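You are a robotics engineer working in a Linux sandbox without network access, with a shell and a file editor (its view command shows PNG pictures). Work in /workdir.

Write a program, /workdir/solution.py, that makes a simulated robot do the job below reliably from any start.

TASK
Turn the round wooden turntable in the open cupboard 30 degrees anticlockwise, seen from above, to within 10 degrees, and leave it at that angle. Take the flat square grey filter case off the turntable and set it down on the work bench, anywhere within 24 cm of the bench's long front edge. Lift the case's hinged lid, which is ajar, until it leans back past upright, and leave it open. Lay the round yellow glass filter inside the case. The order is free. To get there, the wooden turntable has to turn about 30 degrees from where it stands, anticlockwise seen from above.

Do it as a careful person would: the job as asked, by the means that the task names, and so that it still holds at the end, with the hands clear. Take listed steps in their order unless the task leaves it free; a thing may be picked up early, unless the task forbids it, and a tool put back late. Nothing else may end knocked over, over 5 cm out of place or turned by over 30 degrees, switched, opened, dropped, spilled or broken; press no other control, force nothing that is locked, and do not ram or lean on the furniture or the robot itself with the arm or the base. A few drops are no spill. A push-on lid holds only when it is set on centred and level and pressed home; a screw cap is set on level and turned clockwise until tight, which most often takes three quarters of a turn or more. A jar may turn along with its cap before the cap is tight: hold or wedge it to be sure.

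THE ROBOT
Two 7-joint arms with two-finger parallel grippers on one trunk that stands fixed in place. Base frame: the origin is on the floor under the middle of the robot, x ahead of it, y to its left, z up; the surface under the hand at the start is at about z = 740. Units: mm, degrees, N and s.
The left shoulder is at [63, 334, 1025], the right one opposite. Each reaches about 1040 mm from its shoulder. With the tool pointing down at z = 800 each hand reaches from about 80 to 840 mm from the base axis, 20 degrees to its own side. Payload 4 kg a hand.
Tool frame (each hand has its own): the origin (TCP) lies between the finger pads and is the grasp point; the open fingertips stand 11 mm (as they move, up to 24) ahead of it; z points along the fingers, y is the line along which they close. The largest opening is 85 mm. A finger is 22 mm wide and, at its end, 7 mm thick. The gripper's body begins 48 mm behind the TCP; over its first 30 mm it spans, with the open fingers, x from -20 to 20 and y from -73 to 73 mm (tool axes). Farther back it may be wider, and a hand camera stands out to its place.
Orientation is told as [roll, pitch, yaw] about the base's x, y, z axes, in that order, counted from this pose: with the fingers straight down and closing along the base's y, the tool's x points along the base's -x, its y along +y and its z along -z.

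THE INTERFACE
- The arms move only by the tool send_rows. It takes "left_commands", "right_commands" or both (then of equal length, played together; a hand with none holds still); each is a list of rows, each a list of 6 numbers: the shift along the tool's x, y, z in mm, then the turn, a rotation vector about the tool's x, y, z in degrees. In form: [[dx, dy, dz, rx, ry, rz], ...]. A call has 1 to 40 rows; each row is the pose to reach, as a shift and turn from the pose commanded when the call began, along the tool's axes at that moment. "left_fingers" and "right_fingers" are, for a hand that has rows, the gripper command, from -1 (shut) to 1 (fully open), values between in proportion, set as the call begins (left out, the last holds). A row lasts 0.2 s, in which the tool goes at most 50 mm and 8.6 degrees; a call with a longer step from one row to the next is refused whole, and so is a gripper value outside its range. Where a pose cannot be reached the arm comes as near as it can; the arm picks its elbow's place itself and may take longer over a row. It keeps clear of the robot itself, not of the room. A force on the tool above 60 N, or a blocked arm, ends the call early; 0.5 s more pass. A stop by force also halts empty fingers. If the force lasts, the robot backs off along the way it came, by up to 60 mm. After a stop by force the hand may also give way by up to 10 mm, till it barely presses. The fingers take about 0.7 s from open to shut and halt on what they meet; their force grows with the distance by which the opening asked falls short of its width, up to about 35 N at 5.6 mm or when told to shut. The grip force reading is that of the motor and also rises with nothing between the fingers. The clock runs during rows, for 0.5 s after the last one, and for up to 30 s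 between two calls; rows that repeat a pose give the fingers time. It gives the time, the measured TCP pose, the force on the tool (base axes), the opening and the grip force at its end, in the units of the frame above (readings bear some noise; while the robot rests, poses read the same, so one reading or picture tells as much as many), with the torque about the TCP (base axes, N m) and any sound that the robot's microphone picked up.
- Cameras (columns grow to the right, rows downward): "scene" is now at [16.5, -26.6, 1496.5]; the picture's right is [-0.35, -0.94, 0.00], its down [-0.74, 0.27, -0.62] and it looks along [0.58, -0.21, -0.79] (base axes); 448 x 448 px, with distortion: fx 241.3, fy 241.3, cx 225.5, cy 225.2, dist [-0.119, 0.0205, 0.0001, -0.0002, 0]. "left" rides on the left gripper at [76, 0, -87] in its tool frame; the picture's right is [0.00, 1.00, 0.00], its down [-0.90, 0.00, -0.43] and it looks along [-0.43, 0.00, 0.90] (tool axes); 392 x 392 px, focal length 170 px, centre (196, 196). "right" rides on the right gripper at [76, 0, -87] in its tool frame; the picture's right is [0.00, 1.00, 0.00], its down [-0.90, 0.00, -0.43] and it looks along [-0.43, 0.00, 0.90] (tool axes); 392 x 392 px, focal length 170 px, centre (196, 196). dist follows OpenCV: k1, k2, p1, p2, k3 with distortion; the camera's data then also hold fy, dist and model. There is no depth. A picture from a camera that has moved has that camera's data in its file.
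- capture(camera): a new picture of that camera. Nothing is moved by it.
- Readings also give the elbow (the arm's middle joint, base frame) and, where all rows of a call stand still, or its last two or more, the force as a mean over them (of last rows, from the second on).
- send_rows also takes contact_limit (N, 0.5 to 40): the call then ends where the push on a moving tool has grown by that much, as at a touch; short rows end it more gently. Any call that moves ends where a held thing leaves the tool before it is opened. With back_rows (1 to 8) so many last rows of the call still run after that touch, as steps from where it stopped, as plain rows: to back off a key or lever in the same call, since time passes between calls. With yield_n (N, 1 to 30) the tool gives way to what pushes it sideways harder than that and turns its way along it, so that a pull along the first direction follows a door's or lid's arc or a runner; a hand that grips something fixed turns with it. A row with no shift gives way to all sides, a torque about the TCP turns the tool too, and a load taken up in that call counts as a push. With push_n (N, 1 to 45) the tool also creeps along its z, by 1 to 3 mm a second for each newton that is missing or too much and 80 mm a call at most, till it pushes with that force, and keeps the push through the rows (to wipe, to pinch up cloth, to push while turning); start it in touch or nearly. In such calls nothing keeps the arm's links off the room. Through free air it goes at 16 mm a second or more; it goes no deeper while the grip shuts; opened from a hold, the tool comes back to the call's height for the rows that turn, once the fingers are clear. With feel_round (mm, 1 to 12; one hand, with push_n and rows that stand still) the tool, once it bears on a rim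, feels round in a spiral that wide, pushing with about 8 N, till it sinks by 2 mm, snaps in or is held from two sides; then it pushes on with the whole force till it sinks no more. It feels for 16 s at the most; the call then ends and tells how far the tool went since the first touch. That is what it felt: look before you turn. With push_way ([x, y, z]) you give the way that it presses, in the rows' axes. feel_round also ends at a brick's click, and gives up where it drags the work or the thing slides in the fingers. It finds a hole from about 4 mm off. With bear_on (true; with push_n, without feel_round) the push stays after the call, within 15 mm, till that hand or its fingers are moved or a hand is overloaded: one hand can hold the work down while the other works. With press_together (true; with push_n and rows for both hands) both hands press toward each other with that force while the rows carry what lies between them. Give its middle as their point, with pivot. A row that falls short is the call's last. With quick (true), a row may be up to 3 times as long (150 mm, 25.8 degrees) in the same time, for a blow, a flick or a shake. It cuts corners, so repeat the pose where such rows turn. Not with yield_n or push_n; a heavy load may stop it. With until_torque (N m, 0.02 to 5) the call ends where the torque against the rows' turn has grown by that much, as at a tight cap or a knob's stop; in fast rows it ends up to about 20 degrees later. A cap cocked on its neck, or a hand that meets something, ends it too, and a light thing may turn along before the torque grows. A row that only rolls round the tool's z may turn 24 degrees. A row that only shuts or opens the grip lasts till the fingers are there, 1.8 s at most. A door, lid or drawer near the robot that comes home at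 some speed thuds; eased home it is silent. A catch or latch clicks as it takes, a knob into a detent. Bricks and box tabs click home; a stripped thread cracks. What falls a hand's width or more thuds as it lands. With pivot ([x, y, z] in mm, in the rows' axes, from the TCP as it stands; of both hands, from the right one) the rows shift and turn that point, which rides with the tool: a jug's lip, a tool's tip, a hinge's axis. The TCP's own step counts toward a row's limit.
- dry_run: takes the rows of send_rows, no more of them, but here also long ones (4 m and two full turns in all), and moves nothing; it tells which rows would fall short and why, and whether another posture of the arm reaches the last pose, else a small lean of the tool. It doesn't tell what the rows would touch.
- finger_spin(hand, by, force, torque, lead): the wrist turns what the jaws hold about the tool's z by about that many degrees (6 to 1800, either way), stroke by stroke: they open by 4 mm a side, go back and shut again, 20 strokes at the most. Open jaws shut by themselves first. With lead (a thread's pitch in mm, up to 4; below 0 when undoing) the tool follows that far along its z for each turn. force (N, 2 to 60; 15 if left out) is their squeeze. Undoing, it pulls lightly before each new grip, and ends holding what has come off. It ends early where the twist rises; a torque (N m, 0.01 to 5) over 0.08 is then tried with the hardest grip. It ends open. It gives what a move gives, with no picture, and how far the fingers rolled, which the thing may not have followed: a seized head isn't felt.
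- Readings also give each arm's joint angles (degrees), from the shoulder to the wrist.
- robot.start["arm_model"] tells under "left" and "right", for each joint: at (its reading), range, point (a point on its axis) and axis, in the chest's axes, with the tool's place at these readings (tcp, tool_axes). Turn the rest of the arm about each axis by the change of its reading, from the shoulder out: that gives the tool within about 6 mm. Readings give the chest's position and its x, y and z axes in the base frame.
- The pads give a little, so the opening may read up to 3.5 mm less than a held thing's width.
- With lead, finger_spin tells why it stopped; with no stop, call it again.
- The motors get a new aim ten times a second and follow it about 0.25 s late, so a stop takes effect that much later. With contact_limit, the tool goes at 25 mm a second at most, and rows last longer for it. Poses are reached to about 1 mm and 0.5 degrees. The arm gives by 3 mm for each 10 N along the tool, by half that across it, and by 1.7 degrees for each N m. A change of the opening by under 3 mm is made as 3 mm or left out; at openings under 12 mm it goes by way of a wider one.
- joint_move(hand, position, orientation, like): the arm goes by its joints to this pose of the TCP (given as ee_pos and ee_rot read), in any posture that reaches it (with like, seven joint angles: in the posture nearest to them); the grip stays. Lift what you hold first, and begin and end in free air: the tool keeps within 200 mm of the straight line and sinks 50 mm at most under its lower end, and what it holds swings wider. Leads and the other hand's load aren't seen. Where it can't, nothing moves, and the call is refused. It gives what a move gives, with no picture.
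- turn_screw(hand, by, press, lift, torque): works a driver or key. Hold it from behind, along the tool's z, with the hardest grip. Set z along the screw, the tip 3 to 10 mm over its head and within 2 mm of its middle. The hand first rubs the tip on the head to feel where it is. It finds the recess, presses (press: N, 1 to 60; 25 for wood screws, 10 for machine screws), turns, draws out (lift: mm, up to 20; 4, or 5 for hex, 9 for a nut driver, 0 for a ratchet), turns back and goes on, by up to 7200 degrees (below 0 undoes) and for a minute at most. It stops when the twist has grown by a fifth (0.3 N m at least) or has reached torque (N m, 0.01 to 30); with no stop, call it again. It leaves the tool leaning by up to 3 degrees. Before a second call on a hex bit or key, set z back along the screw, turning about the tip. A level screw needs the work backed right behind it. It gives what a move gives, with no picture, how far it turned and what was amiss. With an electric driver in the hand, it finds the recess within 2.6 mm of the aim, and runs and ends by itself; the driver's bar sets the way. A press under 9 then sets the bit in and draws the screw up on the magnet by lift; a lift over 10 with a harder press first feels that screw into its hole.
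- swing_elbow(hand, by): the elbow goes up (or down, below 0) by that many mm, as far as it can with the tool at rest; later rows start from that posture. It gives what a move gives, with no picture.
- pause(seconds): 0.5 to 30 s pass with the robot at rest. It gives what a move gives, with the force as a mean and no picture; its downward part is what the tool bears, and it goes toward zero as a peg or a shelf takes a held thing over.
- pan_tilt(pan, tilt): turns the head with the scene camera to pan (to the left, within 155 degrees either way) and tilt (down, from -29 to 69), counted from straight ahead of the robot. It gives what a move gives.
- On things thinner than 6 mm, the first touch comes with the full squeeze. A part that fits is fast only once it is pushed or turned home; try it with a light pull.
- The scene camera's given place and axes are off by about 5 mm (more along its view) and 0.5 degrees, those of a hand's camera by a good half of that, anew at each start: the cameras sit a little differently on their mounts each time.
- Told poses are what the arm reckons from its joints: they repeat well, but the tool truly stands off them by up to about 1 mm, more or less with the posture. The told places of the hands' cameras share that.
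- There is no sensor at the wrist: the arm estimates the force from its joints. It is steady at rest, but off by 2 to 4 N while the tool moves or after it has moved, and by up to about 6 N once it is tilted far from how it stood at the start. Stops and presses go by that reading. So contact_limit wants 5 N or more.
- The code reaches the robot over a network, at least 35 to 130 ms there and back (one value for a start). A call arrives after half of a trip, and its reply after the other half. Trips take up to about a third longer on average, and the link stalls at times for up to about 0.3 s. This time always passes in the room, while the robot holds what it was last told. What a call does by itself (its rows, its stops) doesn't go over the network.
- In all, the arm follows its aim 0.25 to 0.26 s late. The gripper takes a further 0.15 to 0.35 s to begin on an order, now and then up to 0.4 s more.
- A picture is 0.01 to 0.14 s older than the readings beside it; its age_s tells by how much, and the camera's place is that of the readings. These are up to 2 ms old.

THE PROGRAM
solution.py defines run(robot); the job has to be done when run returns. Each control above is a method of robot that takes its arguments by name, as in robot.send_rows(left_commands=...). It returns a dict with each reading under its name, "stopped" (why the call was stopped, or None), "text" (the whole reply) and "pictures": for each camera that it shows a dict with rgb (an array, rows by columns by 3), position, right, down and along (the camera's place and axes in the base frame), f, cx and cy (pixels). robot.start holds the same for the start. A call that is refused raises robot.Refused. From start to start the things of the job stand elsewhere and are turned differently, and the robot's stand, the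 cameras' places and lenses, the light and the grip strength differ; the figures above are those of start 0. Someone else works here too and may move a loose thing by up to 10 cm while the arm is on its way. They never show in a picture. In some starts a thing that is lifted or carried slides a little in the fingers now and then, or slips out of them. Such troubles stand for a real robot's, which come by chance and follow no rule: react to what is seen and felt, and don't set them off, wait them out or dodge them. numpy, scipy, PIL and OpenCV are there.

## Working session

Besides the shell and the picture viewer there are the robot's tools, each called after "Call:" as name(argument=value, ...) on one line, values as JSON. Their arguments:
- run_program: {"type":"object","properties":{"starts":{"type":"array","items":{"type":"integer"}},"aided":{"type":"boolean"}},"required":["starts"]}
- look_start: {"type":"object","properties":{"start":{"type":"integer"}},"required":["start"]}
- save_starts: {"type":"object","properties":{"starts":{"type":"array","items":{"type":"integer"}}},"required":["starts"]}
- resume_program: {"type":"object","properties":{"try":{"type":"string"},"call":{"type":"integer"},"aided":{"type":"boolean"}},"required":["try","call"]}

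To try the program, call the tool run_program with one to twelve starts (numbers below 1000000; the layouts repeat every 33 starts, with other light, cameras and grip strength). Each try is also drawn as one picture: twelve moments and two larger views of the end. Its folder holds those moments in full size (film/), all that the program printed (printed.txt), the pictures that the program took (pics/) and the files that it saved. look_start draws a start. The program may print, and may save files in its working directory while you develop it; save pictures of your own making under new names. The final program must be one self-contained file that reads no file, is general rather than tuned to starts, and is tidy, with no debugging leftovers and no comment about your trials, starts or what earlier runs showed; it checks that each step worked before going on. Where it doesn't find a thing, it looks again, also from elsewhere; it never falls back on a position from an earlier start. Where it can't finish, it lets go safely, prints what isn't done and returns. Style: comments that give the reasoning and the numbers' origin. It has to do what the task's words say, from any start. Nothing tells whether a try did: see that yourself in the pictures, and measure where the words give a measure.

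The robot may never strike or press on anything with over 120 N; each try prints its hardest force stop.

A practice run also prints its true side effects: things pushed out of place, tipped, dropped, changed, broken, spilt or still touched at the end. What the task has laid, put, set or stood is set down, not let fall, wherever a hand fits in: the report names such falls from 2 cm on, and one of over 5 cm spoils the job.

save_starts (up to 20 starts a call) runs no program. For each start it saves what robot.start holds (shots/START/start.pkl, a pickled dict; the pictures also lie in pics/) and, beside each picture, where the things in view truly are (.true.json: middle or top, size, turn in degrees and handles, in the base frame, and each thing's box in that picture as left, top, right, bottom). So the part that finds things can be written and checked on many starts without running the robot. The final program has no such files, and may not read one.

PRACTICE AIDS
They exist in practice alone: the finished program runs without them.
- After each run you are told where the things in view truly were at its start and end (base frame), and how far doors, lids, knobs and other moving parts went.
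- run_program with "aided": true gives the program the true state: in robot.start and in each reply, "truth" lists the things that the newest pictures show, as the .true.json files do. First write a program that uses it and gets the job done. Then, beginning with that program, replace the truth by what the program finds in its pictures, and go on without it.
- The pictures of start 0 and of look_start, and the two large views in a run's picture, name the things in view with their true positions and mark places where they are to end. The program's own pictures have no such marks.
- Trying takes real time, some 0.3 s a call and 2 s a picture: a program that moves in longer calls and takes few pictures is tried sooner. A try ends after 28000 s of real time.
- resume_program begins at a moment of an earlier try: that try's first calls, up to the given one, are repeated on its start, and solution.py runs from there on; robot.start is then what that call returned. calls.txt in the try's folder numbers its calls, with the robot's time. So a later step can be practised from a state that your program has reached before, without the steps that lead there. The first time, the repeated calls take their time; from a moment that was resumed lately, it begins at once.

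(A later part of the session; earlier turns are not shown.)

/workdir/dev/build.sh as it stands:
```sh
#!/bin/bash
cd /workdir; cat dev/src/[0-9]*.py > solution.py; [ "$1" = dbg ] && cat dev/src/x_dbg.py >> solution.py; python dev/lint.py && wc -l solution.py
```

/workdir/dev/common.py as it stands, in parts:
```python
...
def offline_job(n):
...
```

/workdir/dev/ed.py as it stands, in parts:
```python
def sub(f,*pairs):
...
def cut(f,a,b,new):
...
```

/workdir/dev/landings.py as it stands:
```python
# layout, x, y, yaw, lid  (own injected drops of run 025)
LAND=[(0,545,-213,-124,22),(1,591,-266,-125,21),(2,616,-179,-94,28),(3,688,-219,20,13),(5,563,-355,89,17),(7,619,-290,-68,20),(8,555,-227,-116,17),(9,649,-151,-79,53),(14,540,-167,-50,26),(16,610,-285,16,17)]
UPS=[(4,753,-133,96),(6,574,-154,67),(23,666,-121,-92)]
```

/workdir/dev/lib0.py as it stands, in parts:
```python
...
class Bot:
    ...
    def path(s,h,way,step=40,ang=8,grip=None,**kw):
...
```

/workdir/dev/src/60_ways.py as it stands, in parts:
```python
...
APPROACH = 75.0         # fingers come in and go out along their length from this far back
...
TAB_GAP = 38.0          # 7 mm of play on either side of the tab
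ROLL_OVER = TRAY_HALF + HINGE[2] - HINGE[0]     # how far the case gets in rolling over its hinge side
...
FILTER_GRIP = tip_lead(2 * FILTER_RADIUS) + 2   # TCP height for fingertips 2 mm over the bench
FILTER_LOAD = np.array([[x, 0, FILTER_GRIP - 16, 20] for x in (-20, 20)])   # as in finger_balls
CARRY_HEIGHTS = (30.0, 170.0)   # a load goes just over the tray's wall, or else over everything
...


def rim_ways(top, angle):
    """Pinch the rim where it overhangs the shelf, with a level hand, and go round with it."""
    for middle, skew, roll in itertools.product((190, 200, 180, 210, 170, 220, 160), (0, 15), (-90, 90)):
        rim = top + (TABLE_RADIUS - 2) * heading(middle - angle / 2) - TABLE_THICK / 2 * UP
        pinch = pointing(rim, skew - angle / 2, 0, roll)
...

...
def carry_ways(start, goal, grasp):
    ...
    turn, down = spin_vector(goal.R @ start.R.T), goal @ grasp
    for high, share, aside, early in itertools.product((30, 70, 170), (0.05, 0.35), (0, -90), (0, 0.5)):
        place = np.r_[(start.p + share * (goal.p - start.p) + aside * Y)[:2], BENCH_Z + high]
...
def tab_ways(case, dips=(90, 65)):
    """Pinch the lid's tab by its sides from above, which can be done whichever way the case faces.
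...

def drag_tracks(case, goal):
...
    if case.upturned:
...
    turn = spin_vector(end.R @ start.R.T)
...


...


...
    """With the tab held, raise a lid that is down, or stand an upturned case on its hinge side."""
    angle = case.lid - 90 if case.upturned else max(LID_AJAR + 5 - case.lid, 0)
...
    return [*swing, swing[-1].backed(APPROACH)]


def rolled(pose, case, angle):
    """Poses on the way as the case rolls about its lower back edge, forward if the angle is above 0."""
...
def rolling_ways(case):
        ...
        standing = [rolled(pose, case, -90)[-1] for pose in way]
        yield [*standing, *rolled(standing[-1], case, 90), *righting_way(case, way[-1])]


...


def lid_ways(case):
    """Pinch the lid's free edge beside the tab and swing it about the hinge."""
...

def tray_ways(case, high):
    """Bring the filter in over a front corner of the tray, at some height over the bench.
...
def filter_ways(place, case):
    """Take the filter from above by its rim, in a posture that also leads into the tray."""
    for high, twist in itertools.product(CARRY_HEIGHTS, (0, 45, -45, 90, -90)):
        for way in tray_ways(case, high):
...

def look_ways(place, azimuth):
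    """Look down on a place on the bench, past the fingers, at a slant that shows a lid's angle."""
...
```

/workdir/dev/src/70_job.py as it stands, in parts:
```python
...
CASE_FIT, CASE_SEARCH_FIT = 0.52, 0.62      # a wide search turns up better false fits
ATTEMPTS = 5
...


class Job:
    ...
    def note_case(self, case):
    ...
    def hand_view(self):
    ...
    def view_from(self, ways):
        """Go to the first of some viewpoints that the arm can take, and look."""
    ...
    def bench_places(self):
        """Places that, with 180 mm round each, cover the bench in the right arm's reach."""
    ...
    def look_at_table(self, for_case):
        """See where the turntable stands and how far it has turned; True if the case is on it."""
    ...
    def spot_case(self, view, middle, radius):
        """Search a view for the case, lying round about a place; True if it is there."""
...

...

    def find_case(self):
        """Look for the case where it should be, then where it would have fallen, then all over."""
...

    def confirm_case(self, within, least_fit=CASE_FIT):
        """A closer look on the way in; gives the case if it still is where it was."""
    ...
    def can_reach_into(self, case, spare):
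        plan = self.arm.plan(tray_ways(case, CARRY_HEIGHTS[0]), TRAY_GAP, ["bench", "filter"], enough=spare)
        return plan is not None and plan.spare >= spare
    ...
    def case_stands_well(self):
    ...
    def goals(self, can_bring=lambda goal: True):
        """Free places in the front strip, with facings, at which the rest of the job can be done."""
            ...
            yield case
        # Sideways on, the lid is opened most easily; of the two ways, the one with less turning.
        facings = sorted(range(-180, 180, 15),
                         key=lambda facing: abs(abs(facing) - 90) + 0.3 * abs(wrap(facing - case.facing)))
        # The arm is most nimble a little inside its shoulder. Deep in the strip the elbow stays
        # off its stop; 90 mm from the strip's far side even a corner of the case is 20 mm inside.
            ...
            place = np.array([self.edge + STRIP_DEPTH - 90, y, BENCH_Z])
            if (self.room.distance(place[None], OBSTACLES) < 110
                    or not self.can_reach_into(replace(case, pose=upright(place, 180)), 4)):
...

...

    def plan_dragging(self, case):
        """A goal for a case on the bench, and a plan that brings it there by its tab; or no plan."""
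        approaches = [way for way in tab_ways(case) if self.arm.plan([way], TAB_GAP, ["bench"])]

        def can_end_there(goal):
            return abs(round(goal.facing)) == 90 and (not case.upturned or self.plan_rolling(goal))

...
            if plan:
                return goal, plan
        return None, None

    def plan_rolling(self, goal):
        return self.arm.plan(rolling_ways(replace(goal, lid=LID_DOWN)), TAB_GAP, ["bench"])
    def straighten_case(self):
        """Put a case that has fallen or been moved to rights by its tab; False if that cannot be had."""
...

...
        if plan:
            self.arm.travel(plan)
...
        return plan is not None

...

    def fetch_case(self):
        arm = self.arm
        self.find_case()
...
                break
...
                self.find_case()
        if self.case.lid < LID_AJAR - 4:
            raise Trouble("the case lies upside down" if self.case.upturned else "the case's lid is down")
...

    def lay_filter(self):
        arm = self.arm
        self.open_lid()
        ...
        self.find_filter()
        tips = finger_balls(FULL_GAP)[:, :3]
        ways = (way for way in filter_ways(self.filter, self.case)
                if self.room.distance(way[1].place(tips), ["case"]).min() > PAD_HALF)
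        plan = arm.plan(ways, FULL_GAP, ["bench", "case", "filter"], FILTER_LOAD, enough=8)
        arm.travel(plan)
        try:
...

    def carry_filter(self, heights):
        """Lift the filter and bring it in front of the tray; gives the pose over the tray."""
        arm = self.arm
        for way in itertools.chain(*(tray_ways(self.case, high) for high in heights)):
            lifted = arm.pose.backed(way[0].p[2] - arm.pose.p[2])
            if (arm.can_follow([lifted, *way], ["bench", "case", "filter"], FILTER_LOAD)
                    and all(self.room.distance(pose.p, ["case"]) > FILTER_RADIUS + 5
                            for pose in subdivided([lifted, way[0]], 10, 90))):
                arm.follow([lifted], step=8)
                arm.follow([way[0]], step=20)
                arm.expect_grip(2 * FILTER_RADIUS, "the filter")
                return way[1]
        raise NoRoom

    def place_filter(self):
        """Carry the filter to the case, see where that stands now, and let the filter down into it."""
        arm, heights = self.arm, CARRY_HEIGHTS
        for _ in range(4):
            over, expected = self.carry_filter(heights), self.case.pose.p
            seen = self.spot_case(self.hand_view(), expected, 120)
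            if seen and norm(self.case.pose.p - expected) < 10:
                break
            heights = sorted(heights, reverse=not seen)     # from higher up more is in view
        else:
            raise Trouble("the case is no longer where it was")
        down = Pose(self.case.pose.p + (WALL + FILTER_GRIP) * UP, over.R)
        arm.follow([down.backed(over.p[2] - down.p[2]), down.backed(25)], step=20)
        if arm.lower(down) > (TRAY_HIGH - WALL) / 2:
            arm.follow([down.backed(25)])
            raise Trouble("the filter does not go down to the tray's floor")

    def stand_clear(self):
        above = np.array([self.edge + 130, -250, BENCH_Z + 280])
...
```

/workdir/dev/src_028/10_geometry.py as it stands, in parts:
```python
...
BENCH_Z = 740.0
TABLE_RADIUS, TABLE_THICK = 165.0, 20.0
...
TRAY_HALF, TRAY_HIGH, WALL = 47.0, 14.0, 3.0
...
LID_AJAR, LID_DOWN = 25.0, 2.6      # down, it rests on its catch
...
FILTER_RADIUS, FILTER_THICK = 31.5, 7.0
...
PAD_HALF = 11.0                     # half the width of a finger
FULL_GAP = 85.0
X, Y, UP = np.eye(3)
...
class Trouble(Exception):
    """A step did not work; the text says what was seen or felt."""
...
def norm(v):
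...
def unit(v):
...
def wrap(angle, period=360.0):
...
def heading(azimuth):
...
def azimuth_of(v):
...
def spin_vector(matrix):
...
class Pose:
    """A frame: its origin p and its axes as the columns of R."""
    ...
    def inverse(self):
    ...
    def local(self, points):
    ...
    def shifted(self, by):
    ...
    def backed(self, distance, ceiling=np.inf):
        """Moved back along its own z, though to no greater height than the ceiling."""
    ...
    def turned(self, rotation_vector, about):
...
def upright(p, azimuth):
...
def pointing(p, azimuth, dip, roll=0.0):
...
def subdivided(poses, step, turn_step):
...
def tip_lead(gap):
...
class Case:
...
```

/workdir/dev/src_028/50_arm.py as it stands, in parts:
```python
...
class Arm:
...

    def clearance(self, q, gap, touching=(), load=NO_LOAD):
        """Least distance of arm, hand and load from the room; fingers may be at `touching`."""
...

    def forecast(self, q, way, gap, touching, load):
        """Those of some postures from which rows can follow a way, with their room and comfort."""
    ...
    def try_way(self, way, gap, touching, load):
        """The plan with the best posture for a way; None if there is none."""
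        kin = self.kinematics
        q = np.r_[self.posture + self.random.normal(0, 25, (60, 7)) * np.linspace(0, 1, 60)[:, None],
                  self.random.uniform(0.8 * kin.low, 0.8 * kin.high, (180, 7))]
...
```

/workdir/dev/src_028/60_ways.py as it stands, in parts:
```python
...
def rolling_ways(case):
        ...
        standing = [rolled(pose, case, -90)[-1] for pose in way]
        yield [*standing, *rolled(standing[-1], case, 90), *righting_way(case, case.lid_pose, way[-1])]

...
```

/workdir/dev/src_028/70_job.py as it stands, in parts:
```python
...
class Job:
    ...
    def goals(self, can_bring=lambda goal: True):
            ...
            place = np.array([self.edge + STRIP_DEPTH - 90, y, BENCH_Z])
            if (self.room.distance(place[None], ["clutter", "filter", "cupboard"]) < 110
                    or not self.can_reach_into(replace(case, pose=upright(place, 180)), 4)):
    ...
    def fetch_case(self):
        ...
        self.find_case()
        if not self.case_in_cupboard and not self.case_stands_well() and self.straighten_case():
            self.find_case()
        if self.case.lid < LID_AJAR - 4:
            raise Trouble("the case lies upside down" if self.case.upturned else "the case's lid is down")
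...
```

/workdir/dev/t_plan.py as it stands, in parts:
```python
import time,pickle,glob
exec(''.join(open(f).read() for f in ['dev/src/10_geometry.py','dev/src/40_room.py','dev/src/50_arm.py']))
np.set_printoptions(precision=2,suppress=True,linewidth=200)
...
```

View /workdir/v/a.png

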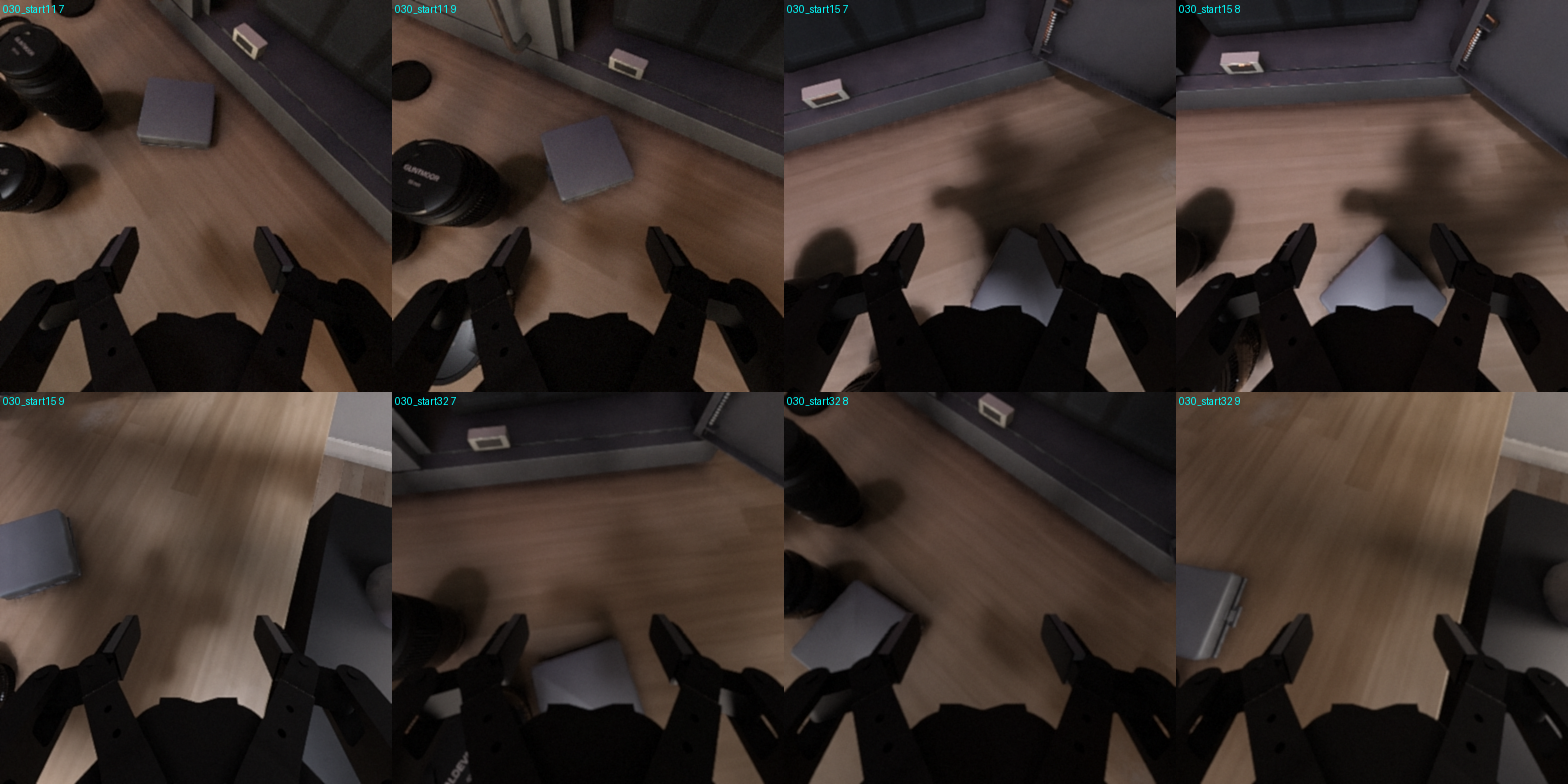

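```bash
cd /workdir && cat > /tmp/e.py <<'EOF'
import sys; sys.path.insert(0,'dev')
from ed import *
cut('70_job.py','    def find_case','    def confirm_case','''    def look_for_case(self, place, azimuth=0):
        place = np.r_[place[:2], BENCH_Z]
        with suppress(NoRoom):
            return self.spot_case(self.view_from(list(look_ways(place, azimuth))), place, 180)
        return False

    def find_case(self):
        """Look for the case where it should be, then where it would have fallen, then all over."""
        if self.case_in_cupboard and self.look_at_table(for_case=True):
            return
        looks = [(place, 0) for place in self.bench_places()]
        if self.case:
            ground = np.minimum(self.case.pose.p, [self.top[0] - TABLE_RADIUS - TRAY_HALF, np.inf, np.inf])
            looks.sort(key=lambda look: norm(look[0] - ground))
            looks[:0] = [(ground, self.case.facing + side) for side in (180, 90)]
        for place, azimuth in looks:
            if self.look_for_case(place, azimuth):
                if norm((self.case.pose.p - place)[:2]) > 70:       # so far out, it may show only in part
                    self.look_for_case(self.case.pose.p, self.case.facing + 180)
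                return
        if self.case_in_cupboard or not self.look_at_table(for_case=True):
            raise Trouble("the case is nowhere to be seen")

''')
sub('70_job.py',("def look_for_case(self, place, azimuth=0):","def look_for_case(self, place, azimuth):"))
cut('70_job.py','    def plan_dragging','    def plan_rolling','''    def free_tracks(self, tracks):
        """Those tracks of the case over the bench on which it keeps clear, or gets clear soonest."""
        rim, found = oblong(-TRAY_HALF, TRAY_HALF, TRAY_HALF, TRAY_HIGH / 2, 10)[:, 0], []
        for track in tracks:
            points = np.array([pose.place(rim) for pose in [track[0], *subdivided(track, 12, 10)]])
            # How far its outline reaches into a margin of 10 mm round other things, pose by pose.
            crowding = np.maximum(10 - self.room.distance(points, OBSTACLES), 0).sum(axis=1)
            if np.diff(crowding).max() < 1 and crowding[-1] == 0:
                found.append((track, crowding.sum()))
        least = min((crowding for _, crowding in found), default=0)
        return [track for track, crowding in found if crowding <= 1.25 * least + 1]

    def plan_dragging(self, case):
        """A goal for a case on the bench, and a plan that brings it there by its tab; or no plan."""
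        approaches = [way for way in tab_ways(case) if self.arm.plan([way], TAB_GAP, ["bench"])]

        def can_end_there(goal):
            return abs(round(goal.facing)) == 90 and (not case.upturned or self.plan_rolling(goal))

        for goal in itertools.islice(self.goals(can_end_there), 8 if approaches else 0):
            pairs = itertools.product(self.free_tracks(drag_tracks(case, goal))[:24], approaches)
            plan = self.arm.plan((drag_way(case, *pair) for pair in pairs), TAB_GAP, ["bench"], enough=5)
            if plan:
                return goal, plan
        return None, None

''')
sub('70_job.py',("ATTEMPTS = 5\n",'ATTEMPTS = 5\nOBSTACLES = ["clutter", "filter", "cupboard"]       # for the case on the bench\n'),
('self.room.distance(place[None], ["clutter", "filter", "cupboard"])','self.room.distance(place[None], OBSTACLES)'),
('''        if not self.case_in_cupboard and not self.case_stands_well() and self.straighten_case():
            self.find_case()
''','''        for remedy in (self.straighten_case, self.sweep_case, self.straighten_case):
            if self.case_in_cupboard or self.case_stands_well():
                break
            if remedy():
                self.find_case()
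'''),
('''    def fetch_case(self):
''','''    def push(self, ways, touching):
        """Push something over the bench with shut fingers; False if there is no way to."""
        ways = (way for way in ways if self.arm.plan([way[:2]], 0, ["bench"]))
        plan = self.arm.plan(ways, 0, ["bench", *touching], enough=3)
        if plan:
            self.arm.travel(plan)
            self.arm.feel(plan.way[1:-1], step=5, contact_limit=8)
            self.arm.withdraw(0, APPROACH)
        return plan is not None

    def sweep_case(self):
        """Push a case that the hand cannot get hold of out into the open."""
        pose, room = self.case.pose, self.room.distance(self.case.pose.p + SLIDES, OBSTACLES)
        wanted = self.room.distance(pose.p[None], OBSTACLES) + 15
        tracks = self.free_tracks([pose, pose.shifted(SLIDES[k])] for k in np.argsort(-room) if room[k] > wanted)
        return self.push((way for _, end in tracks for way in push_ways(pose.p, end.p, 90, TRAY_HALF, 5)), ["case"])

    def fetch_case(self):
'''))
cut('60_ways.py','def drag_tracks','def rolled','''def drag_tracks(case, goal):
    """Tracks on which the case is dragged to a goal, or to where it rolls over onto it."""
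    start, end = case.pose, goal.pose
    if case.upturned:
        end = lying_case(goal.pose.place(-ROLL_OVER * X), goal.facing + 180, None).pose
    turn = spin_vector(end.R @ start.R.T)
    slides = sorted(SLIDES, key=lambda slide: norm(slide) + norm(start.p + slide - end.p))
    return [[start, start.turned(share * turn, start.p).shifted(slide), end]
            for slide, share in itertools.product(slides, (0.5, 0, 1))]


def drag_way(case, track, approach):
    grasp = case.pose.inverse() @ approach[-1]
    drag = [pose @ grasp for pose in subdivided(track, 30, 12)]
    return approach + drag + righting_way(replace(case, pose=track[-1]), drag[-1])


def righting_way(case, pinch):
    """With the tab held, raise a lid that is down, or stand an upturned case on its hinge side."""
    angle = case.lid - 90 if case.upturned else max(LID_AJAR + 5 - case.lid, 0)
    swing = arc(pinch, -case.lid_pose.R[:, 1], case.lid_pose.p, angle)
    return [*swing, swing[-1].backed(APPROACH)]


''')
sub('60_ways.py',("righting_way(case, case.lid_pose, way[-1])","righting_way(case, way[-1])"),
('''def lid_ways''','''def push_ways(start, end, run_up, radius, high):
    """Push a thing by its middle, with the fingertips at a height and the hand leaning toward the robot."""
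    along = unit((end - start) * [1, 1, 0])
    for dip, azimuth in itertools.product((80, 65), (0, 45, -45)):
        first, last = (pointing([x, y, BENCH_Z + high], azimuth, dip).backed(tip_lead(0))
                       for x, y, _ in (start - run_up * along, end - (radius + PAD_HALF) * along))
        yield [first.backed(APPROACH), first, last, last.backed(APPROACH)]


def lid_ways'''),
("\n\n\ndef rim_ways","\nSLIDES = np.concatenate([length * heading(np.arange(0, 360, 15)) for length in (60, 120)])\n\n\ndef rim_ways"))
EOF
python /tmp/e.py && dev/build.sh && cat >> dev/landings.py <<'EOF'
LAND+=[(20,691,-259,96,16.5),(23,656,-22,-2,2.8),(31,732,-107,-40,78)]
UPS+=[(11,680,-127,138),(12,683,-362,-140)]
EOF
cat > dev/t_land.py <<'EOF'
import sys; sys.path.insert(0,'dev')
from common import *
from landings import *
def sweep(j):
    S=[]; j.arm.travel=S.append; j.arm.feel=j.arm.withdraw=lambda *a,**k:None
    j.sweep_case(); return S and (S[0].way[2].p-S[0].way[1].p,S[0].way[1].R[:,2],round(S[0].spare))
for n,c in [(n,lying_case([x,y,740],yaw-90,lid)) for n,x,y,yaw,lid in LAND]+[(n,lying_case([x,y,740],f,None)) for n,x,y,f in UPS]:
    j=offline_job(n); j.note_case(c); t=time.time(); s=sweep(j); j.room.pop('case')
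    ap=[(p and round(p.spare)) for w in tab_ways(c) for p in [j.arm.plan([w],TAB_GAP,['bench'])]]
    g,p=j.plan_dragging(c)
    print(n,c.upturned,ap,p and (g.pose.p,round(g.facing),round(p.spare),(p.way[5].p-p.way[3].p).round()),'sweep',s,f'{time.time()-t:.0f}s',flush=True)
EOF
timeout 560 python dev/t_land.py
```

```text
ATTR? pop
ATTR? get
1583 solution.py
0 False [40, 40, 21, None] (array([ 340., -230.,  740.]), -90, 11, array([-28., -17.,   0.])) sweep (array([ -76.  , -131.64,    0.  ]), array([ 0.17,  0.  , -0.98]), 11) 3s
1 False [39, 39, 16, None] (array([ 390., -260.,  740.]), 90, 28, array([-28.,  12.,   0.])) sweep (array([-107.48, -107.48,    0.  ]), array([ 0.17,  0.  , -0.98]), 11) 2s
2 False [75, 27, 42, None] (array([ 340., -230.,  740.]), 90, 18, array([-24.,  10.,   0.])) sweep (array([-65.05, -65.05,   0.  ]), array([ 0.12,  0.12, -0.98]), 0) 4s
3 False [36, 13, None, 41] (array([ 390., -260.,  740.]), -90, 24, array([-67., -18.,   0.])) sweep (array([-131.64,  -76.  ,    0.  ]), array([ 0.42,  0.  , -0.91]), 11) 2s
5 False [12, None, None, 18] (array([ 340., -230.,  740.]), -90, 8, array([-30.,  -6.,   0.])) sweep (array([-146.82,   39.34,    0.  ]), array([ 0.42,  0.  , -0.91]), 3) 2s
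7 False [73, 26, 33, None] (array([ 340., -230.,  740.]), -90, 9, array([-27.,  -7.,  -0.])) sweep (array([-131.64,  -76.  ,    0.  ]), array([ 0.42,  0.  , -0.91]), 6) 2s
8 False [51, 51, 26, None] (array([ 340., -230.,  740.]), 90, 12, array([-28.,  16.,  -0.])) sweep (array([-107.48, -107.48,    0.  ]), array([ 0.17,  0.  , -0.98]), 18) 3s
9 False [12, 20, 56, None] (array([ 340., -230.,  740.]), -90, 12, array([-27., -13.,   0.])) sweep [] 5s
14 False [54, 54, 20, 11] (array([ 340., -230.,  740.]), -90, 11, array([-58., -16.,   0.])) sweep (array([-107.48, -107.48,    0.  ]), array([ 0.12,  0.12, -0.98]), 4) 4s
16 False [21, None, None, 35] (array([ 340., -230.,  740.]), -90, 7, array([-65.,  14.,   0.])) sweep (array([-146.82,  -39.34,    0.  ]), array([ 0.12, -0.12, -0.98]), 4) 2s
20 False [None, None, None, None] None sweep [] 6s
23 False [19, 0, 33, None] (array([ 340., -230.,  740.]), -90, 6, array([ 16., -58.,  -0.])) sweep [] 4s
31 False [None, None, 15, None] (array([ 390., -260.,  740.]), -90, 15, array([-58., -27.,   0.])) sweep [] 3s
4 True [None] None sweep [] 3s
6 True [10] (array([ 340., -230.,  740.]), 90, 4, array([  1., -42.,   0.])) sweep (array([ -76.  , -131.64,    0.  ]), array([ 0.3 ,  0.3 , -0.91]), 6) 15s
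23 True [32] (array([ 340., -230.,  740.]), -90, 5, array([-30., -52.,   0.])) sweep (array([ -76.  , -131.64,    0.  ]), array([ 0.17,  0.  , -0.98]), 3) 3s
11 True [None] None sweep [] 3s
12 True [31] (array([ 390., -260.,  740.]), -90, 11, array([-52.,  30.,   0.])) sweep (array([-152.,    0.,    0.]), array([ 0.42,  0.  , -0.91]), 10) 2s
```

```bash
cd /workdir && cat > dev/u16.py <<'EOF'
import sys; sys.path.insert(0,'dev')
from common import *
for n,c in [(20,lying_case([691,-259,740],6,16.5)),(4,lying_case([753,-133,740],96,None)),(11,lying_case([680,-127,740],138,None))]:
    j=offline_job(n); j.note_case(c); pose=c.pose; print(n,j.top)
    room=j.room.distance(pose.p+SLIDES,OBSTACLES); wanted=j.room.distance(pose.p[None],OBSTACLES)+15
    tr=j.free_tracks([pose,pose.shifted(SLIDES[k])] for k in np.argsort(-room) if room[k]>wanted)
    for _,e in tr[:8]:
        out=[]
        for w in push_ways(pose.p,e.p,90,47,5):
            balls=np.r_[HAND_BALLS,finger_balls(0)]
            d={m:j.room.distance(w[1].place(balls[:,:3]),[m])-balls[:,3] for m in j.room if m!='bench'}; m=min(d,key=lambda m:d[m].min()); out.append(f'{m[:4]} {d[m].argmin()} {d[m].min():.0f}')
        print('  ',round(azimuth_of(e.p-pose.p)),round(norm(e.p-pose.p)),out)
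EOF
python dev/u16.py
```

```text
20 [ 910. -190.  983.]
   180 120 ['cupb 4 -46', 'turn 8 -31', 'turn 8 -48', 'cupb 12 -19', 'cupb 14 -23', 'cupb 12 -23']
   -165 120 ['cupb 4 -43', 'turn 8 -39', 'turn 8 -48', 'cupb 12 -16', 'cupb 14 -20', 'cupb 12 -20']
   165 120 ['cupb 4 -43', 'cupb 4 -27', 'turn 8 -41', 'cupb 12 -16', 'cupb 0 -31', 'cupb 12 -20']
   180 60 ['cupb 4 -46', 'turn 8 -31', 'turn 8 -48', 'cupb 12 -19', 'cupb 14 -23', 'cupb 12 -23']
   165 60 ['cupb 4 -43', 'cupb 4 -27', 'turn 8 -41', 'cupb 12 -16', 'cupb 0 -31', 'cupb 12 -20']
   -165 60 ['cupb 4 -43', 'turn 8 -39', 'turn 8 -48', 'cupb 12 -16', 'cupb 14 -20', 'cupb 12 -20']
   150 60 ['cupb 4 -34', 'cupb 0 -37', 'cupb 4 -33', 'case 13 -12', 'cupb 0 -43', 'case 15 -14']
   -150 120 ['cupb 4 -34', 'turn 8 -38', 'turn 8 -45', 'cupb 12 -7', 'cupb 14 -11', 'cupb 12 -11']
4 [ 960. -240.  983.]
   -120 120 ['cupb 4 -33', 'cupb 4 -42', 'cupb 6 -35', 'cupb 4 -21', 'cupb 4 -16', 'cupb 1 -35']
   -135 120 ['cupb 6 -44', 'cupb 4 -59', 'cupb 1 -44', 'cupb 4 -19', 'cupb 4 -32', 'cupb 7 -37']
   -135 60 ['cupb 6 -44', 'cupb 4 -59', 'cupb 1 -44', 'cupb 4 -19', 'cupb 4 -32', 'cupb 7 -37']
   -105 120 ['cupb 4 -37', 'cupb 4 -28', 'cupb 1 -36', 'clut 13 -4', 'cupb 4 -6', 'cupb 1 -28']
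   -120 60 ['cupb 4 -33', 'cupb 4 -42', 'cupb 6 -35', 'cupb 4 -21', 'cupb 4 -16', 'cupb 1 -35']
   -150 60 ['cupb 4 -46', 'cupb 4 -40', 'cupb 1 -44', 'cupb 12 -19', 'cupb 14 -23', 'cupb 1 -43']
   -105 60 ['cupb 4 -37', 'cupb 4 -28', 'cupb 1 -36', 'clut 13 -4', 'cupb 4 -6', 'cupb 1 -28']
   -150 120 ['cupb 4 -46', 'cupb 4 -40', 'cupb 1 -44', 'cupb 12 -19', 'cupb 14 -23', 'cupb 1 -43']
11 [ 910. -240.  983.]
   -120 120 ['cupb 4 -36', 'cupb 4 -29', 'cupb 1 -34', 'clut 13 0', 'cupb 4 -3', 'cupb 1 -31']
   -105 120 ['cupb 6 -23', 'cupb 4 -38', 'cupb 1 -26', 'clut 3 -12', 'cupb 4 -10', 'cupb 1 -10']
   -105 60 ['cupb 6 -23', 'cupb 4 -38', 'cupb 1 -26', 'clut 3 -12', 'cupb 4 -10', 'cupb 1 -10']
   -120 60 ['cupb 4 -36', 'cupb 4 -29', 'cupb 1 -34', 'clut 13 0', 'cupb 4 -3', 'cupb 1 -31']
   -135 120 ['cupb 4 -25', 'cupb 4 -38', 'cupb 6 -27', 'cupb 4 -17', 'cupb 4 -12', 'cupb 1 -35']
   -90 120 ['cupb 6 -6', 'cupb 4 -19', 'clut 0 -7', 'clut 3 -27', 'clut 1 -18', 'clut 0 -21']
   -90 60 ['cupb 6 -6', 'cupb 4 -19', 'clut 0 -7', 'clut 3 -27', 'clut 1 -18', 'clut 0 -21']
   -135 60 ['cupb 4 -25', 'cupb 4 -38', 'cupb 6 -27', 'cupb 4 -17', 'cupb 4 -12', 'cupb 1 -35']
```

```bash
cd /workdir && cat > /tmp/e.py <<'EOF'
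import sys; sys.path.insert(0,'dev')
from ed import *
cut('50_arm.py','    def clearance','    def forecast','''    def hand_clearance(self, p, R, gap, touching, load):
        """Least distance of hand and load from the room; fingers and load may be at `touching`."""
        def distance(balls, names):
            centres = balls[:, :3] @ R.transpose(0, 2, 1) + p[:, None]
            return (self.room.distance(centres, names) - balls[:, 3]).min(axis=1)

        return np.minimum(distance(HAND_BALLS, self.room),
                          distance(np.r_[finger_balls(gap), load], set(self.room) - set(touching)))

    def clearance(self, q, gap, touching=(), load=NO_LOAD):
        """The same for the whole arm in some postures."""
        p, R, joints, _ = self.kinematics.forward(q)
        shoulder, elbow, wrist = joints[:, 1], joints[:, 3], joints[:, 5]
        links = np.stack([shoulder + s * (elbow - shoulder) for s in (0.6, 0.8, 1.0)]
                         + [elbow + s * (wrist - elbow) for s in (0.2, 0.4, 0.6, 0.8)], axis=1)
        return np.minimum(self.room.distance(links).min(axis=1) - LINK_RADIUS,
                          self.hand_clearance(p, R, gap, touching, load))

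''')
sub('50_arm.py',('''        kin = self.kinematics
        q = np.r_[self.posture +''','''        kin, places, axes = self.kinematics, np.array([pose.p for pose in way]), np.array([pose.R for pose in way])
        if self.hand_clearance(places, axes, gap, touching, load).min() <= 0:
            return None
        q = np.r_[self.posture +'''))
cut('60_ways.py','def push_ways','def lid_ways','''def push_ways(start, end, radius, high):
    """Push a thing by its middle, with the fingertips at a height and the hand leaning toward the robot."""
    along = unit((end - start) * [1, 1, 0])
    for run_up, dip, azimuth, roll in itertools.product((45, 33, 21), (75, 62), (0, 40, -40), (180, 0)):
        first, last = (pointing([x, y, BENCH_Z + high], azimuth, dip, roll).backed(tip_lead(0))
                       for x, y, _ in (start - (radius + run_up) * along, end - (radius + PAD_HALF) * along))
        yield [first.backed(APPROACH), first, last, last.backed(APPROACH)]


''')
sub('70_job.py',("push_ways(pose.p, end.p, 90, TRAY_HALF, 5)","push_ways(pose.p, end.p, TRAY_HALF, 8)"))
EOF
python /tmp/e.py && dev/build.sh && timeout 560 python dev/t_land.py | cut -c1-220 | tail -11
```

```text
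ATTR? get
ATTR? pop
1587 solution.py
9 False [12, 20, 60, None] (array([ 340., -230.,  740.]), -90, 12, array([-27., -13.,   0.])) sweep [] 5s
14 False [54, 54, 20, 9] (array([ 340., -230.,  740.]), -90, 11, array([-58., -16.,   0.])) sweep (array([-108.89, -108.89,    0.  ]), array([ 0.2 ,  0.17, -0.97]), 5) 3s
16 False [21, None, None, 35] (array([ 340., -230.,  740.]), -90, 7, array([-65.,  14.,   0.])) sweep (array([-148.75,  -39.86,    0.  ]), array([ 0.26,  0.  , -0.97]), 21) 2s
20 False [None, None, None, None] None sweep (array([-39.86, 148.75,   0.  ]), array([ 0.36, -0.3 , -0.88]), 17) 1s
23 False [19, 0, 33, None] (array([ 340., -230.,  740.]), -90, 6, array([ 16., -58.,  -0.])) sweep [] 3s
31 False [None, None, 15, None] (array([ 390., -260.,  740.]), -90, 15, array([-58., -27.,   0.])) sweep [] 1s
4 True [None] None sweep (array([ -36.75, -137.16,    0.  ]), array([ 0.2 ,  0.17, -0.97]), 5) 1s
6 True [10] (array([ 340., -440.,  740.]), -90, 5, array([-48., -40.,   0.])) sweep (array([ -33.65, -125.57,    0.  ]), array([ 0.2 ,  0.17, -0.97]), 9) 26s
23 True [32] (array([ 340., -230.,  740.]), -90, 5, array([-30., -52.,   0.])) sweep (array([ -77.  , -133.37,    0.  ]), array([ 0.26,  0.  , -0.97]), 5) 2s
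11 True [None] None sweep (array([ -71.  , -122.98,    0.  ]), array([ 0.2 ,  0.17, -0.97]), 9) 1s
12 True [31] (array([ 390., -260.,  740.]), -90, 11, array([-52.,  30.,   0.])) sweep (array([-154.,    0.,    0.]), array([ 0.2 , -0.17, -0.97]), 20) 2s
```

```bash
cd /workdir && cat > /tmp/e.py <<'EOF'
import sys; sys.path.insert(0,'dev')
from ed import *
cut('70_job.py','    def push(self','    def fetch_case','''    def push(self, ways):
        """Push the case or the filter with shut fingers; False if there is no way to."""
        ways = (way for way in ways if self.arm.plan([way[:2]], 0, ["bench"]))
        plan = self.arm.plan(ways, 0, ["bench", "case", "filter"], enough=3)
        if plan:
            self.arm.travel(plan)
            self.arm.feel(plan.way[1:-1], step=5, contact_limit=8)
            self.arm.withdraw(0, APPROACH)
        return plan is not None

    def sweep_case(self):
        """Push a case that the hand cannot get hold of out into the open; False if that cannot be had."""
        pose = self.case.pose
        gain = self.room.distance(pose.p + SLIDES, OBSTACLES) - self.room.distance(pose.p[None], OBSTACLES)
        for _, end in self.free_tracks([pose, pose.shifted(SLIDES[k])] for k in np.argsort(-gain) if gain[k] > 15):
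            if self.push(push_ways(pose.p, end.p, TRAY_HALF, TRAY_HIGH / 2)):
                self.note_case(replace(self.case, pose=end))
                return True
        return False

''')
cut('60_ways.py','def tray_ways','def look_ways','''def tray_ways(case):
    """Bring the filter in over a front corner of the tray.

    The fingers stand toward the tray's corners, where there is room to open them, and the
    camera leads, so that it sees the whole tray past the filter before the last stretch.
    """
    for azimuth in (case.facing + 135, case.facing - 135):
        over = pointing(case.pose.p + (FILTER_GRIP + LOW_CARRY) * UP, azimuth, 90)
        yield [over.shifted(-95 * heading(azimuth)), over, over.backed(WALL - LOW_CARRY), over.backed(100)]


def filter_carries(start, case, heights=(LOW_CARRY, HIGH_CARRY)):
    """Tracks to the front of the tray, straight or round the case's side, each with its way in."""
    _, lid = case_solids(case)
    for high, detour, way in itertools.product(heights, ((), (-110, 20)), tray_ways(case)):
        front = way[0].backed(high - LOW_CARRY)
        _, side, z = case.pose.local(front.p)
        vias = [Pose(case.pose.place([x, 100 * np.sign(side), z]), front.R) for x in detour]
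        track = [start.backed(front.p[2] - start.p[2]), *vias, front]
        room = lid(np.array([pose.p for pose in subdivided(track, 10, 90)]))
        if room.min() >= min(room[0], 48):      # the fingers' backs are 39 mm from the TCP
            yield track, way


def filter_ways(place, case):
    """Take the filter from above by its rim, in a posture that also leads into the tray."""
    tips, walls = finger_balls(FULL_GAP)[:, :3], case_solids(case)
    for high in (LOW_CARRY, HIGH_CARRY):
        ways = []
        for turn in range(0, 360, 45):
            take = pointing(place + FILTER_GRIP * UP, case.facing + turn, 90)
            if min(wall(take.place(tips)).min() for wall in walls) > PAD_HALF:
                ways += [[take.backed(100), take, *track, *way] for track, way in filter_carries(take, case, [high])]
        yield from sorted(ways, key=lambda way: norm(spin_vector(way[0].R.T @ way[-1].R)).round())


''')
sub('60_ways.py',("CARRY_HEIGHTS = (30.0, 170.0)   #","LOW_CARRY, HIGH_CARRY = 30.0, 170.0     #"),("itertools.product((30, 70, 170),","itertools.product((LOW_CARRY, 70, HIGH_CARRY),"))
sub('70_job.py',("tray_ways(case, CARRY_HEIGHTS[0])","tray_ways(case)"),
('''        tips = finger_balls(FULL_GAP)[:, :3]
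        ways = (way for way in filter_ways(self.filter, self.case)
                if self.room.distance(way[1].place(tips), ["case"]).min() > PAD_HALF)
        plan = arm.plan(ways, FULL_GAP, ["bench", "case", "filter"], FILTER_LOAD, enough=8)
''','''        plan = self.plan_filter(self.filter)
'''),
('''    def lay_filter(self):
''','''    def plan_filter(self, place):
        return self.arm.plan(filter_ways(place, self.case), FULL_GAP, ["bench", "case", "filter"], FILTER_LOAD, 5)

    def lay_filter(self):
'''))
cut('70_job.py','    def carry_filter','    def stand_clear','''    def carry_filter(self, heights):
        """Lift the filter and bring it in front of the tray; gives the way on from there."""
        arm = self.arm
        for track, way in filter_carries(arm.pose, self.case, heights):
            if arm.can_follow(track + way, ["bench", "case", "filter"], FILTER_LOAD):
                arm.follow(track[:1], step=8)
                arm.follow(track[1:], step=20)
                arm.expect_grip(2 * FILTER_RADIUS, "the filter")
                return way
        raise NoRoom

    def place_filter(self):
        """Carry the filter to the case, see where that stands now, and let the filter down into it."""
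        arm, heights = self.arm, [LOW_CARRY, HIGH_CARRY]
        for _ in range(4):
            way, expected = self.carry_filter(heights), self.case.pose.p
            seen = self.spot_case(self.hand_view(), expected, 120)
            if seen and norm(self.case.pose.p - expected) < 10:
                break
            heights.sort(reverse=not seen)      # from higher up more is in view
        else:
            raise Trouble("the case is no longer where it was")
        front, over, down, _ = (pose.shifted(self.case.pose.p - expected) for pose in way)
        arm.follow([front, over], step=20)
        if arm.lower(down) > (TRAY_HIGH - WALL) / 2:
            arm.follow([over])
            raise Trouble("the filter does not go down to the tray's floor")

''')
EOF
python /tmp/e.py && dev/build.sh && cat > dev/t_fmap.py <<'EOF'
import sys; sys.path.insert(0,'dev')
from common import *
from multiprocessing import Pool
def one(a):
    n,c=a; j=offline_job(n); j.note_case(c); out=[f'{n} {c.facing:.0f} reach {j.can_reach_into(c,4)}']
    for x in j.edge+np.arange(250,20,-55):
        s=''
        for y in range(200,-450,-65):
            p=np.array([x,y,740.])
            if j.room.distance(p[None],['case','clutter'])<15: s+='   #  '; continue
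            pl=j.plan_filter(p); s+='   -  ' if not pl else f" {'H' if pl.way[2].p[2]>850 else 'D' if len(pl.way)>8 else 'l'}{pl.spare:3.0f} "
        out.append(f'{x:.0f} {s}')
    return '\n'.join(out)
with Pool(2) as p:
    for o in p.imap(one,[(0,Case(upright([340,-230,740],f),118)) for f in (90,-90)]): print(o,flush=True)
EOF
time OMP_NUM_THREADS=1 timeout 570 python dev/t_fmap.py
```

```text
ATTR? pop
ATTR? get
1604 solution.py
0 90 reach False
440  H 12    -     #     -     #     -   l 12  l 12  H  7  H  7 
385  H 12  H 12    -   H 12  l  7  l 12    #     #     -   H  9 
330  H 12  H 12  l  7  l 12  l 12  l 11    #     #     -   H  1 
275  l  9  l 12  l 12  l 12  l 12  l 12    -     -     -     -  
220  l 12  l 12  l 10  l 12  l 12    -     -     -     -     -  
0 -90 reach False
440  H  9    -     #     -     #     -   l 10  l 10  l  9  l  9 
385  H  9  H  9    -   H  6  H  8    -     #     #   l  9  l  9 
330  H  9  H  9  H  9  H  9  H  9    -     #     #   H  2  l  4 
275  H  9  H  9  H  9  H 10  H 10    -     -     -     -     -  
220  H  9  H  9  H 10  H 10  H 10    -     -     -     -     -  
real	1m14.605s
user	1m59.855s
sys	0m0.115s
```

```bash
cd /workdir && cat > /tmp/e.py <<'EOF'
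import sys; sys.path.insert(0,'dev')
from ed import *
cut('60_ways.py','def tray_ways','def look_ways','''def tray_ways(case):
    """Bring the filter in low over a front corner of the tray.

    The fingers stand toward the tray's corners, where there is room to open them, and the
    camera leads, so that it sees the whole tray past the filter before the last stretch.
    """
    for azimuth in (case.facing + 135, case.facing - 135):
        down = pointing(case.pose.p + (WALL + FILTER_GRIP) * UP, azimuth, 90)
        over = down.backed(CARRY_HEIGHTS[0] - WALL)
        yield [over.shifted(-85 * heading(azimuth)), over, down, down.backed(100)]


def filter_carries(start, case, heights):
    """Tracks that lead past the lid to the front of the tray, each with its way on from there."""
    _, lid = case_solids(case)
    for high, way in itertools.product(heights, tray_ways(case)):
        front = way[0].backed(high - CARRY_HEIGHTS[0])
        track = [start.backed(front.p[2] - start.p[2]), front]
        room = lid(np.array([pose.p for pose in subdivided(track, 10, 90)]))
        if room.min() >= min(room[0], 48):      # the fingers' backs are 39 mm from the TCP
            yield track, way


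def filter_ways(place, case):
    """Take the filter from above by its rim, in a posture that also leads into the tray."""
    tips = finger_balls(FULL_GAP)[:, :3]
    for high, turn in itertools.product(CARRY_HEIGHTS, (135, -135, 180, 90, -90, 45, -45)):
        take = pointing(place + FILTER_GRIP * UP, case.facing + turn, 90)
        if all(part(take.place(tips)).min() > PAD_HALF for part in case_solids(case)):
            for track, way in filter_carries(take, case, [high]):
                yield [take.backed(100), take, *track, *way]


''')
sub('60_ways.py',("LOW_CARRY, HIGH_CARRY = 30.0, 170.0     # a load goes just over the tray's wall, or else over everything","CARRY_HEIGHTS = (30.0, 70.0, 170.0)     # just over the tray's wall, over low things, over everything"),("itertools.product((LOW_CARRY, 70, HIGH_CARRY),","itertools.product(CARRY_HEIGHTS,"),
('''and the hand leaning toward the robot."""''','''and the hand leaning where there is room."""'''),
("(75, 62), (0, 40, -40), (180, 0)","(75, 62), (0, 40, -40, 180), (180, 0)"))
sub('70_job.py',("[LOW_CARRY, HIGH_CARRY]","list(CARRY_HEIGHTS)"),
('''        # Sideways on, the lid is opened most easily; of the two ways, the one with less turning.
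        facings = sorted(range(-180, 180, 15),
                         key=lambda facing: abs(abs(facing) - 90) + 0.3 * abs(wrap(facing - case.facing)))
''','''        # Sideways on, the lid is opened most easily; facing left, it is also out of the filter's way.
        facings = sorted(range(-180, 180, 15), key=lambda facing: abs(abs(facing) - 90) + 20 * (facing < 0))
'''),
('''        plan = self.plan_filter(self.filter)
''','''        plan = self.plan_filter(self.filter)
        if plan is None and self.free_filter():
            raise Trouble("the filter lay where it could not be gripped, and was pushed aside")
'''),
('''    def lay_filter(self):
''','''    def free_filter(self):
        """Push a filter that hangs on the tray's wall in, and any other to where it can be gripped."""
        if np.abs(self.case.pose.local(self.filter)[:2]).max() < TRAY_HALF:
            return self.push(push_ways(self.filter, self.case.pose.p, FILTER_RADIUS, TRAY_HIGH + 4))
        for slide in sorted(SLIDES, key=lambda slide: -self.room.distance(self.filter + 60 * unit(slide), ["case"])):
            room = self.room.distance(np.linspace(self.filter, self.filter + slide, 12), ["case", "clutter"])
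            if (room.min() >= min(room[0], FILTER_RADIUS + 5) and (self.filter + slide)[0] > self.edge + 50
                    and self.plan_filter(self.filter + slide)
                    and self.push(push_ways(self.filter, self.filter + slide, FILTER_RADIUS, 4))):
                return True
        return False

    def lay_filter(self):
'''))
EOF
python /tmp/e.py && dev/build.sh && sed -i "s/'D' if len(pl.way)>8/'m' if pl.way[2].p[2]>810/" dev/t_fmap.py && time OMP_NUM_THREADS=1 timeout 570 python dev/t_fmap.py
```

```text
ATTR? pop
ATTR? get
1614 solution.py
0 90 reach False
440  m  5    -     #     -     #     -   l 12  l 12  m  7  H  7 
385  l  5  l  5    -   l  5  l  8  l 12    #     #     -   H  9 
330  l  5  l  8  l 12  l 12  l 12  l 11    #     #     -   H  1 
275  l 11  l 11  l 11  l 12  l 12  l 11    -     -     -     -  
220  l 11  l 11  l 12  l 12  l 11    -     -     -     -     -  
0 -90 reach False
440  H 10    -     #     -     #     -   l 11  l 10  l 10  l 10 
385  H 12  H  9    -   H  6  H  8    -     #     #   l 10  l 10 
330  H 12  H 12  H 12  H 12  H 12    -     #     #   H  2  m  4 
275  H 12  H 12  H 12  H 12  H 12    -     -     -     -     -  
220  H 12  H 12  H 12  H 12  H 12    -     -     -     -     -  
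real	0m41.320s
user	1m3.909s
sys	0m0.119s
```

```bash
cd /workdir && cat > dev/src/x_fdrop.py <<'EOF'

_run3 = run
def run(robot):
    seed=int(np.asarray(robot.start['pictures']['scene']['rgb']).sum()); rg=np.random.default_rng(seed+1); S={}
    cf=Job.carry_filter
    def cf2(j,h):
        way=cf(j,h)
        if S: return way
        S['x']=1; a=j.arm; d=rg.uniform(18,75); t=rg.uniform(-60,60)
        P=way[1].shifted(d*spin(t*UP)@unit(way[0].p-way[1].p)); a.follow([way[0],P]); print('FDROP',j.case.pose.local(P.p))
        a.grip(75); a.grip(0); raise Trouble('injected filter loss')
    Job.carry_filter=cf2
    _run3(robot)
EOF
dev/build.sh dbg && cat dev/src/x_drop.py dev/src/x_fdrop.py >> solution.py && echo 'ROWS=(4,12); QUICK=False' >> solution.py
```

```text
ATTR? get
ATTR? pop
1664 solution.py
```

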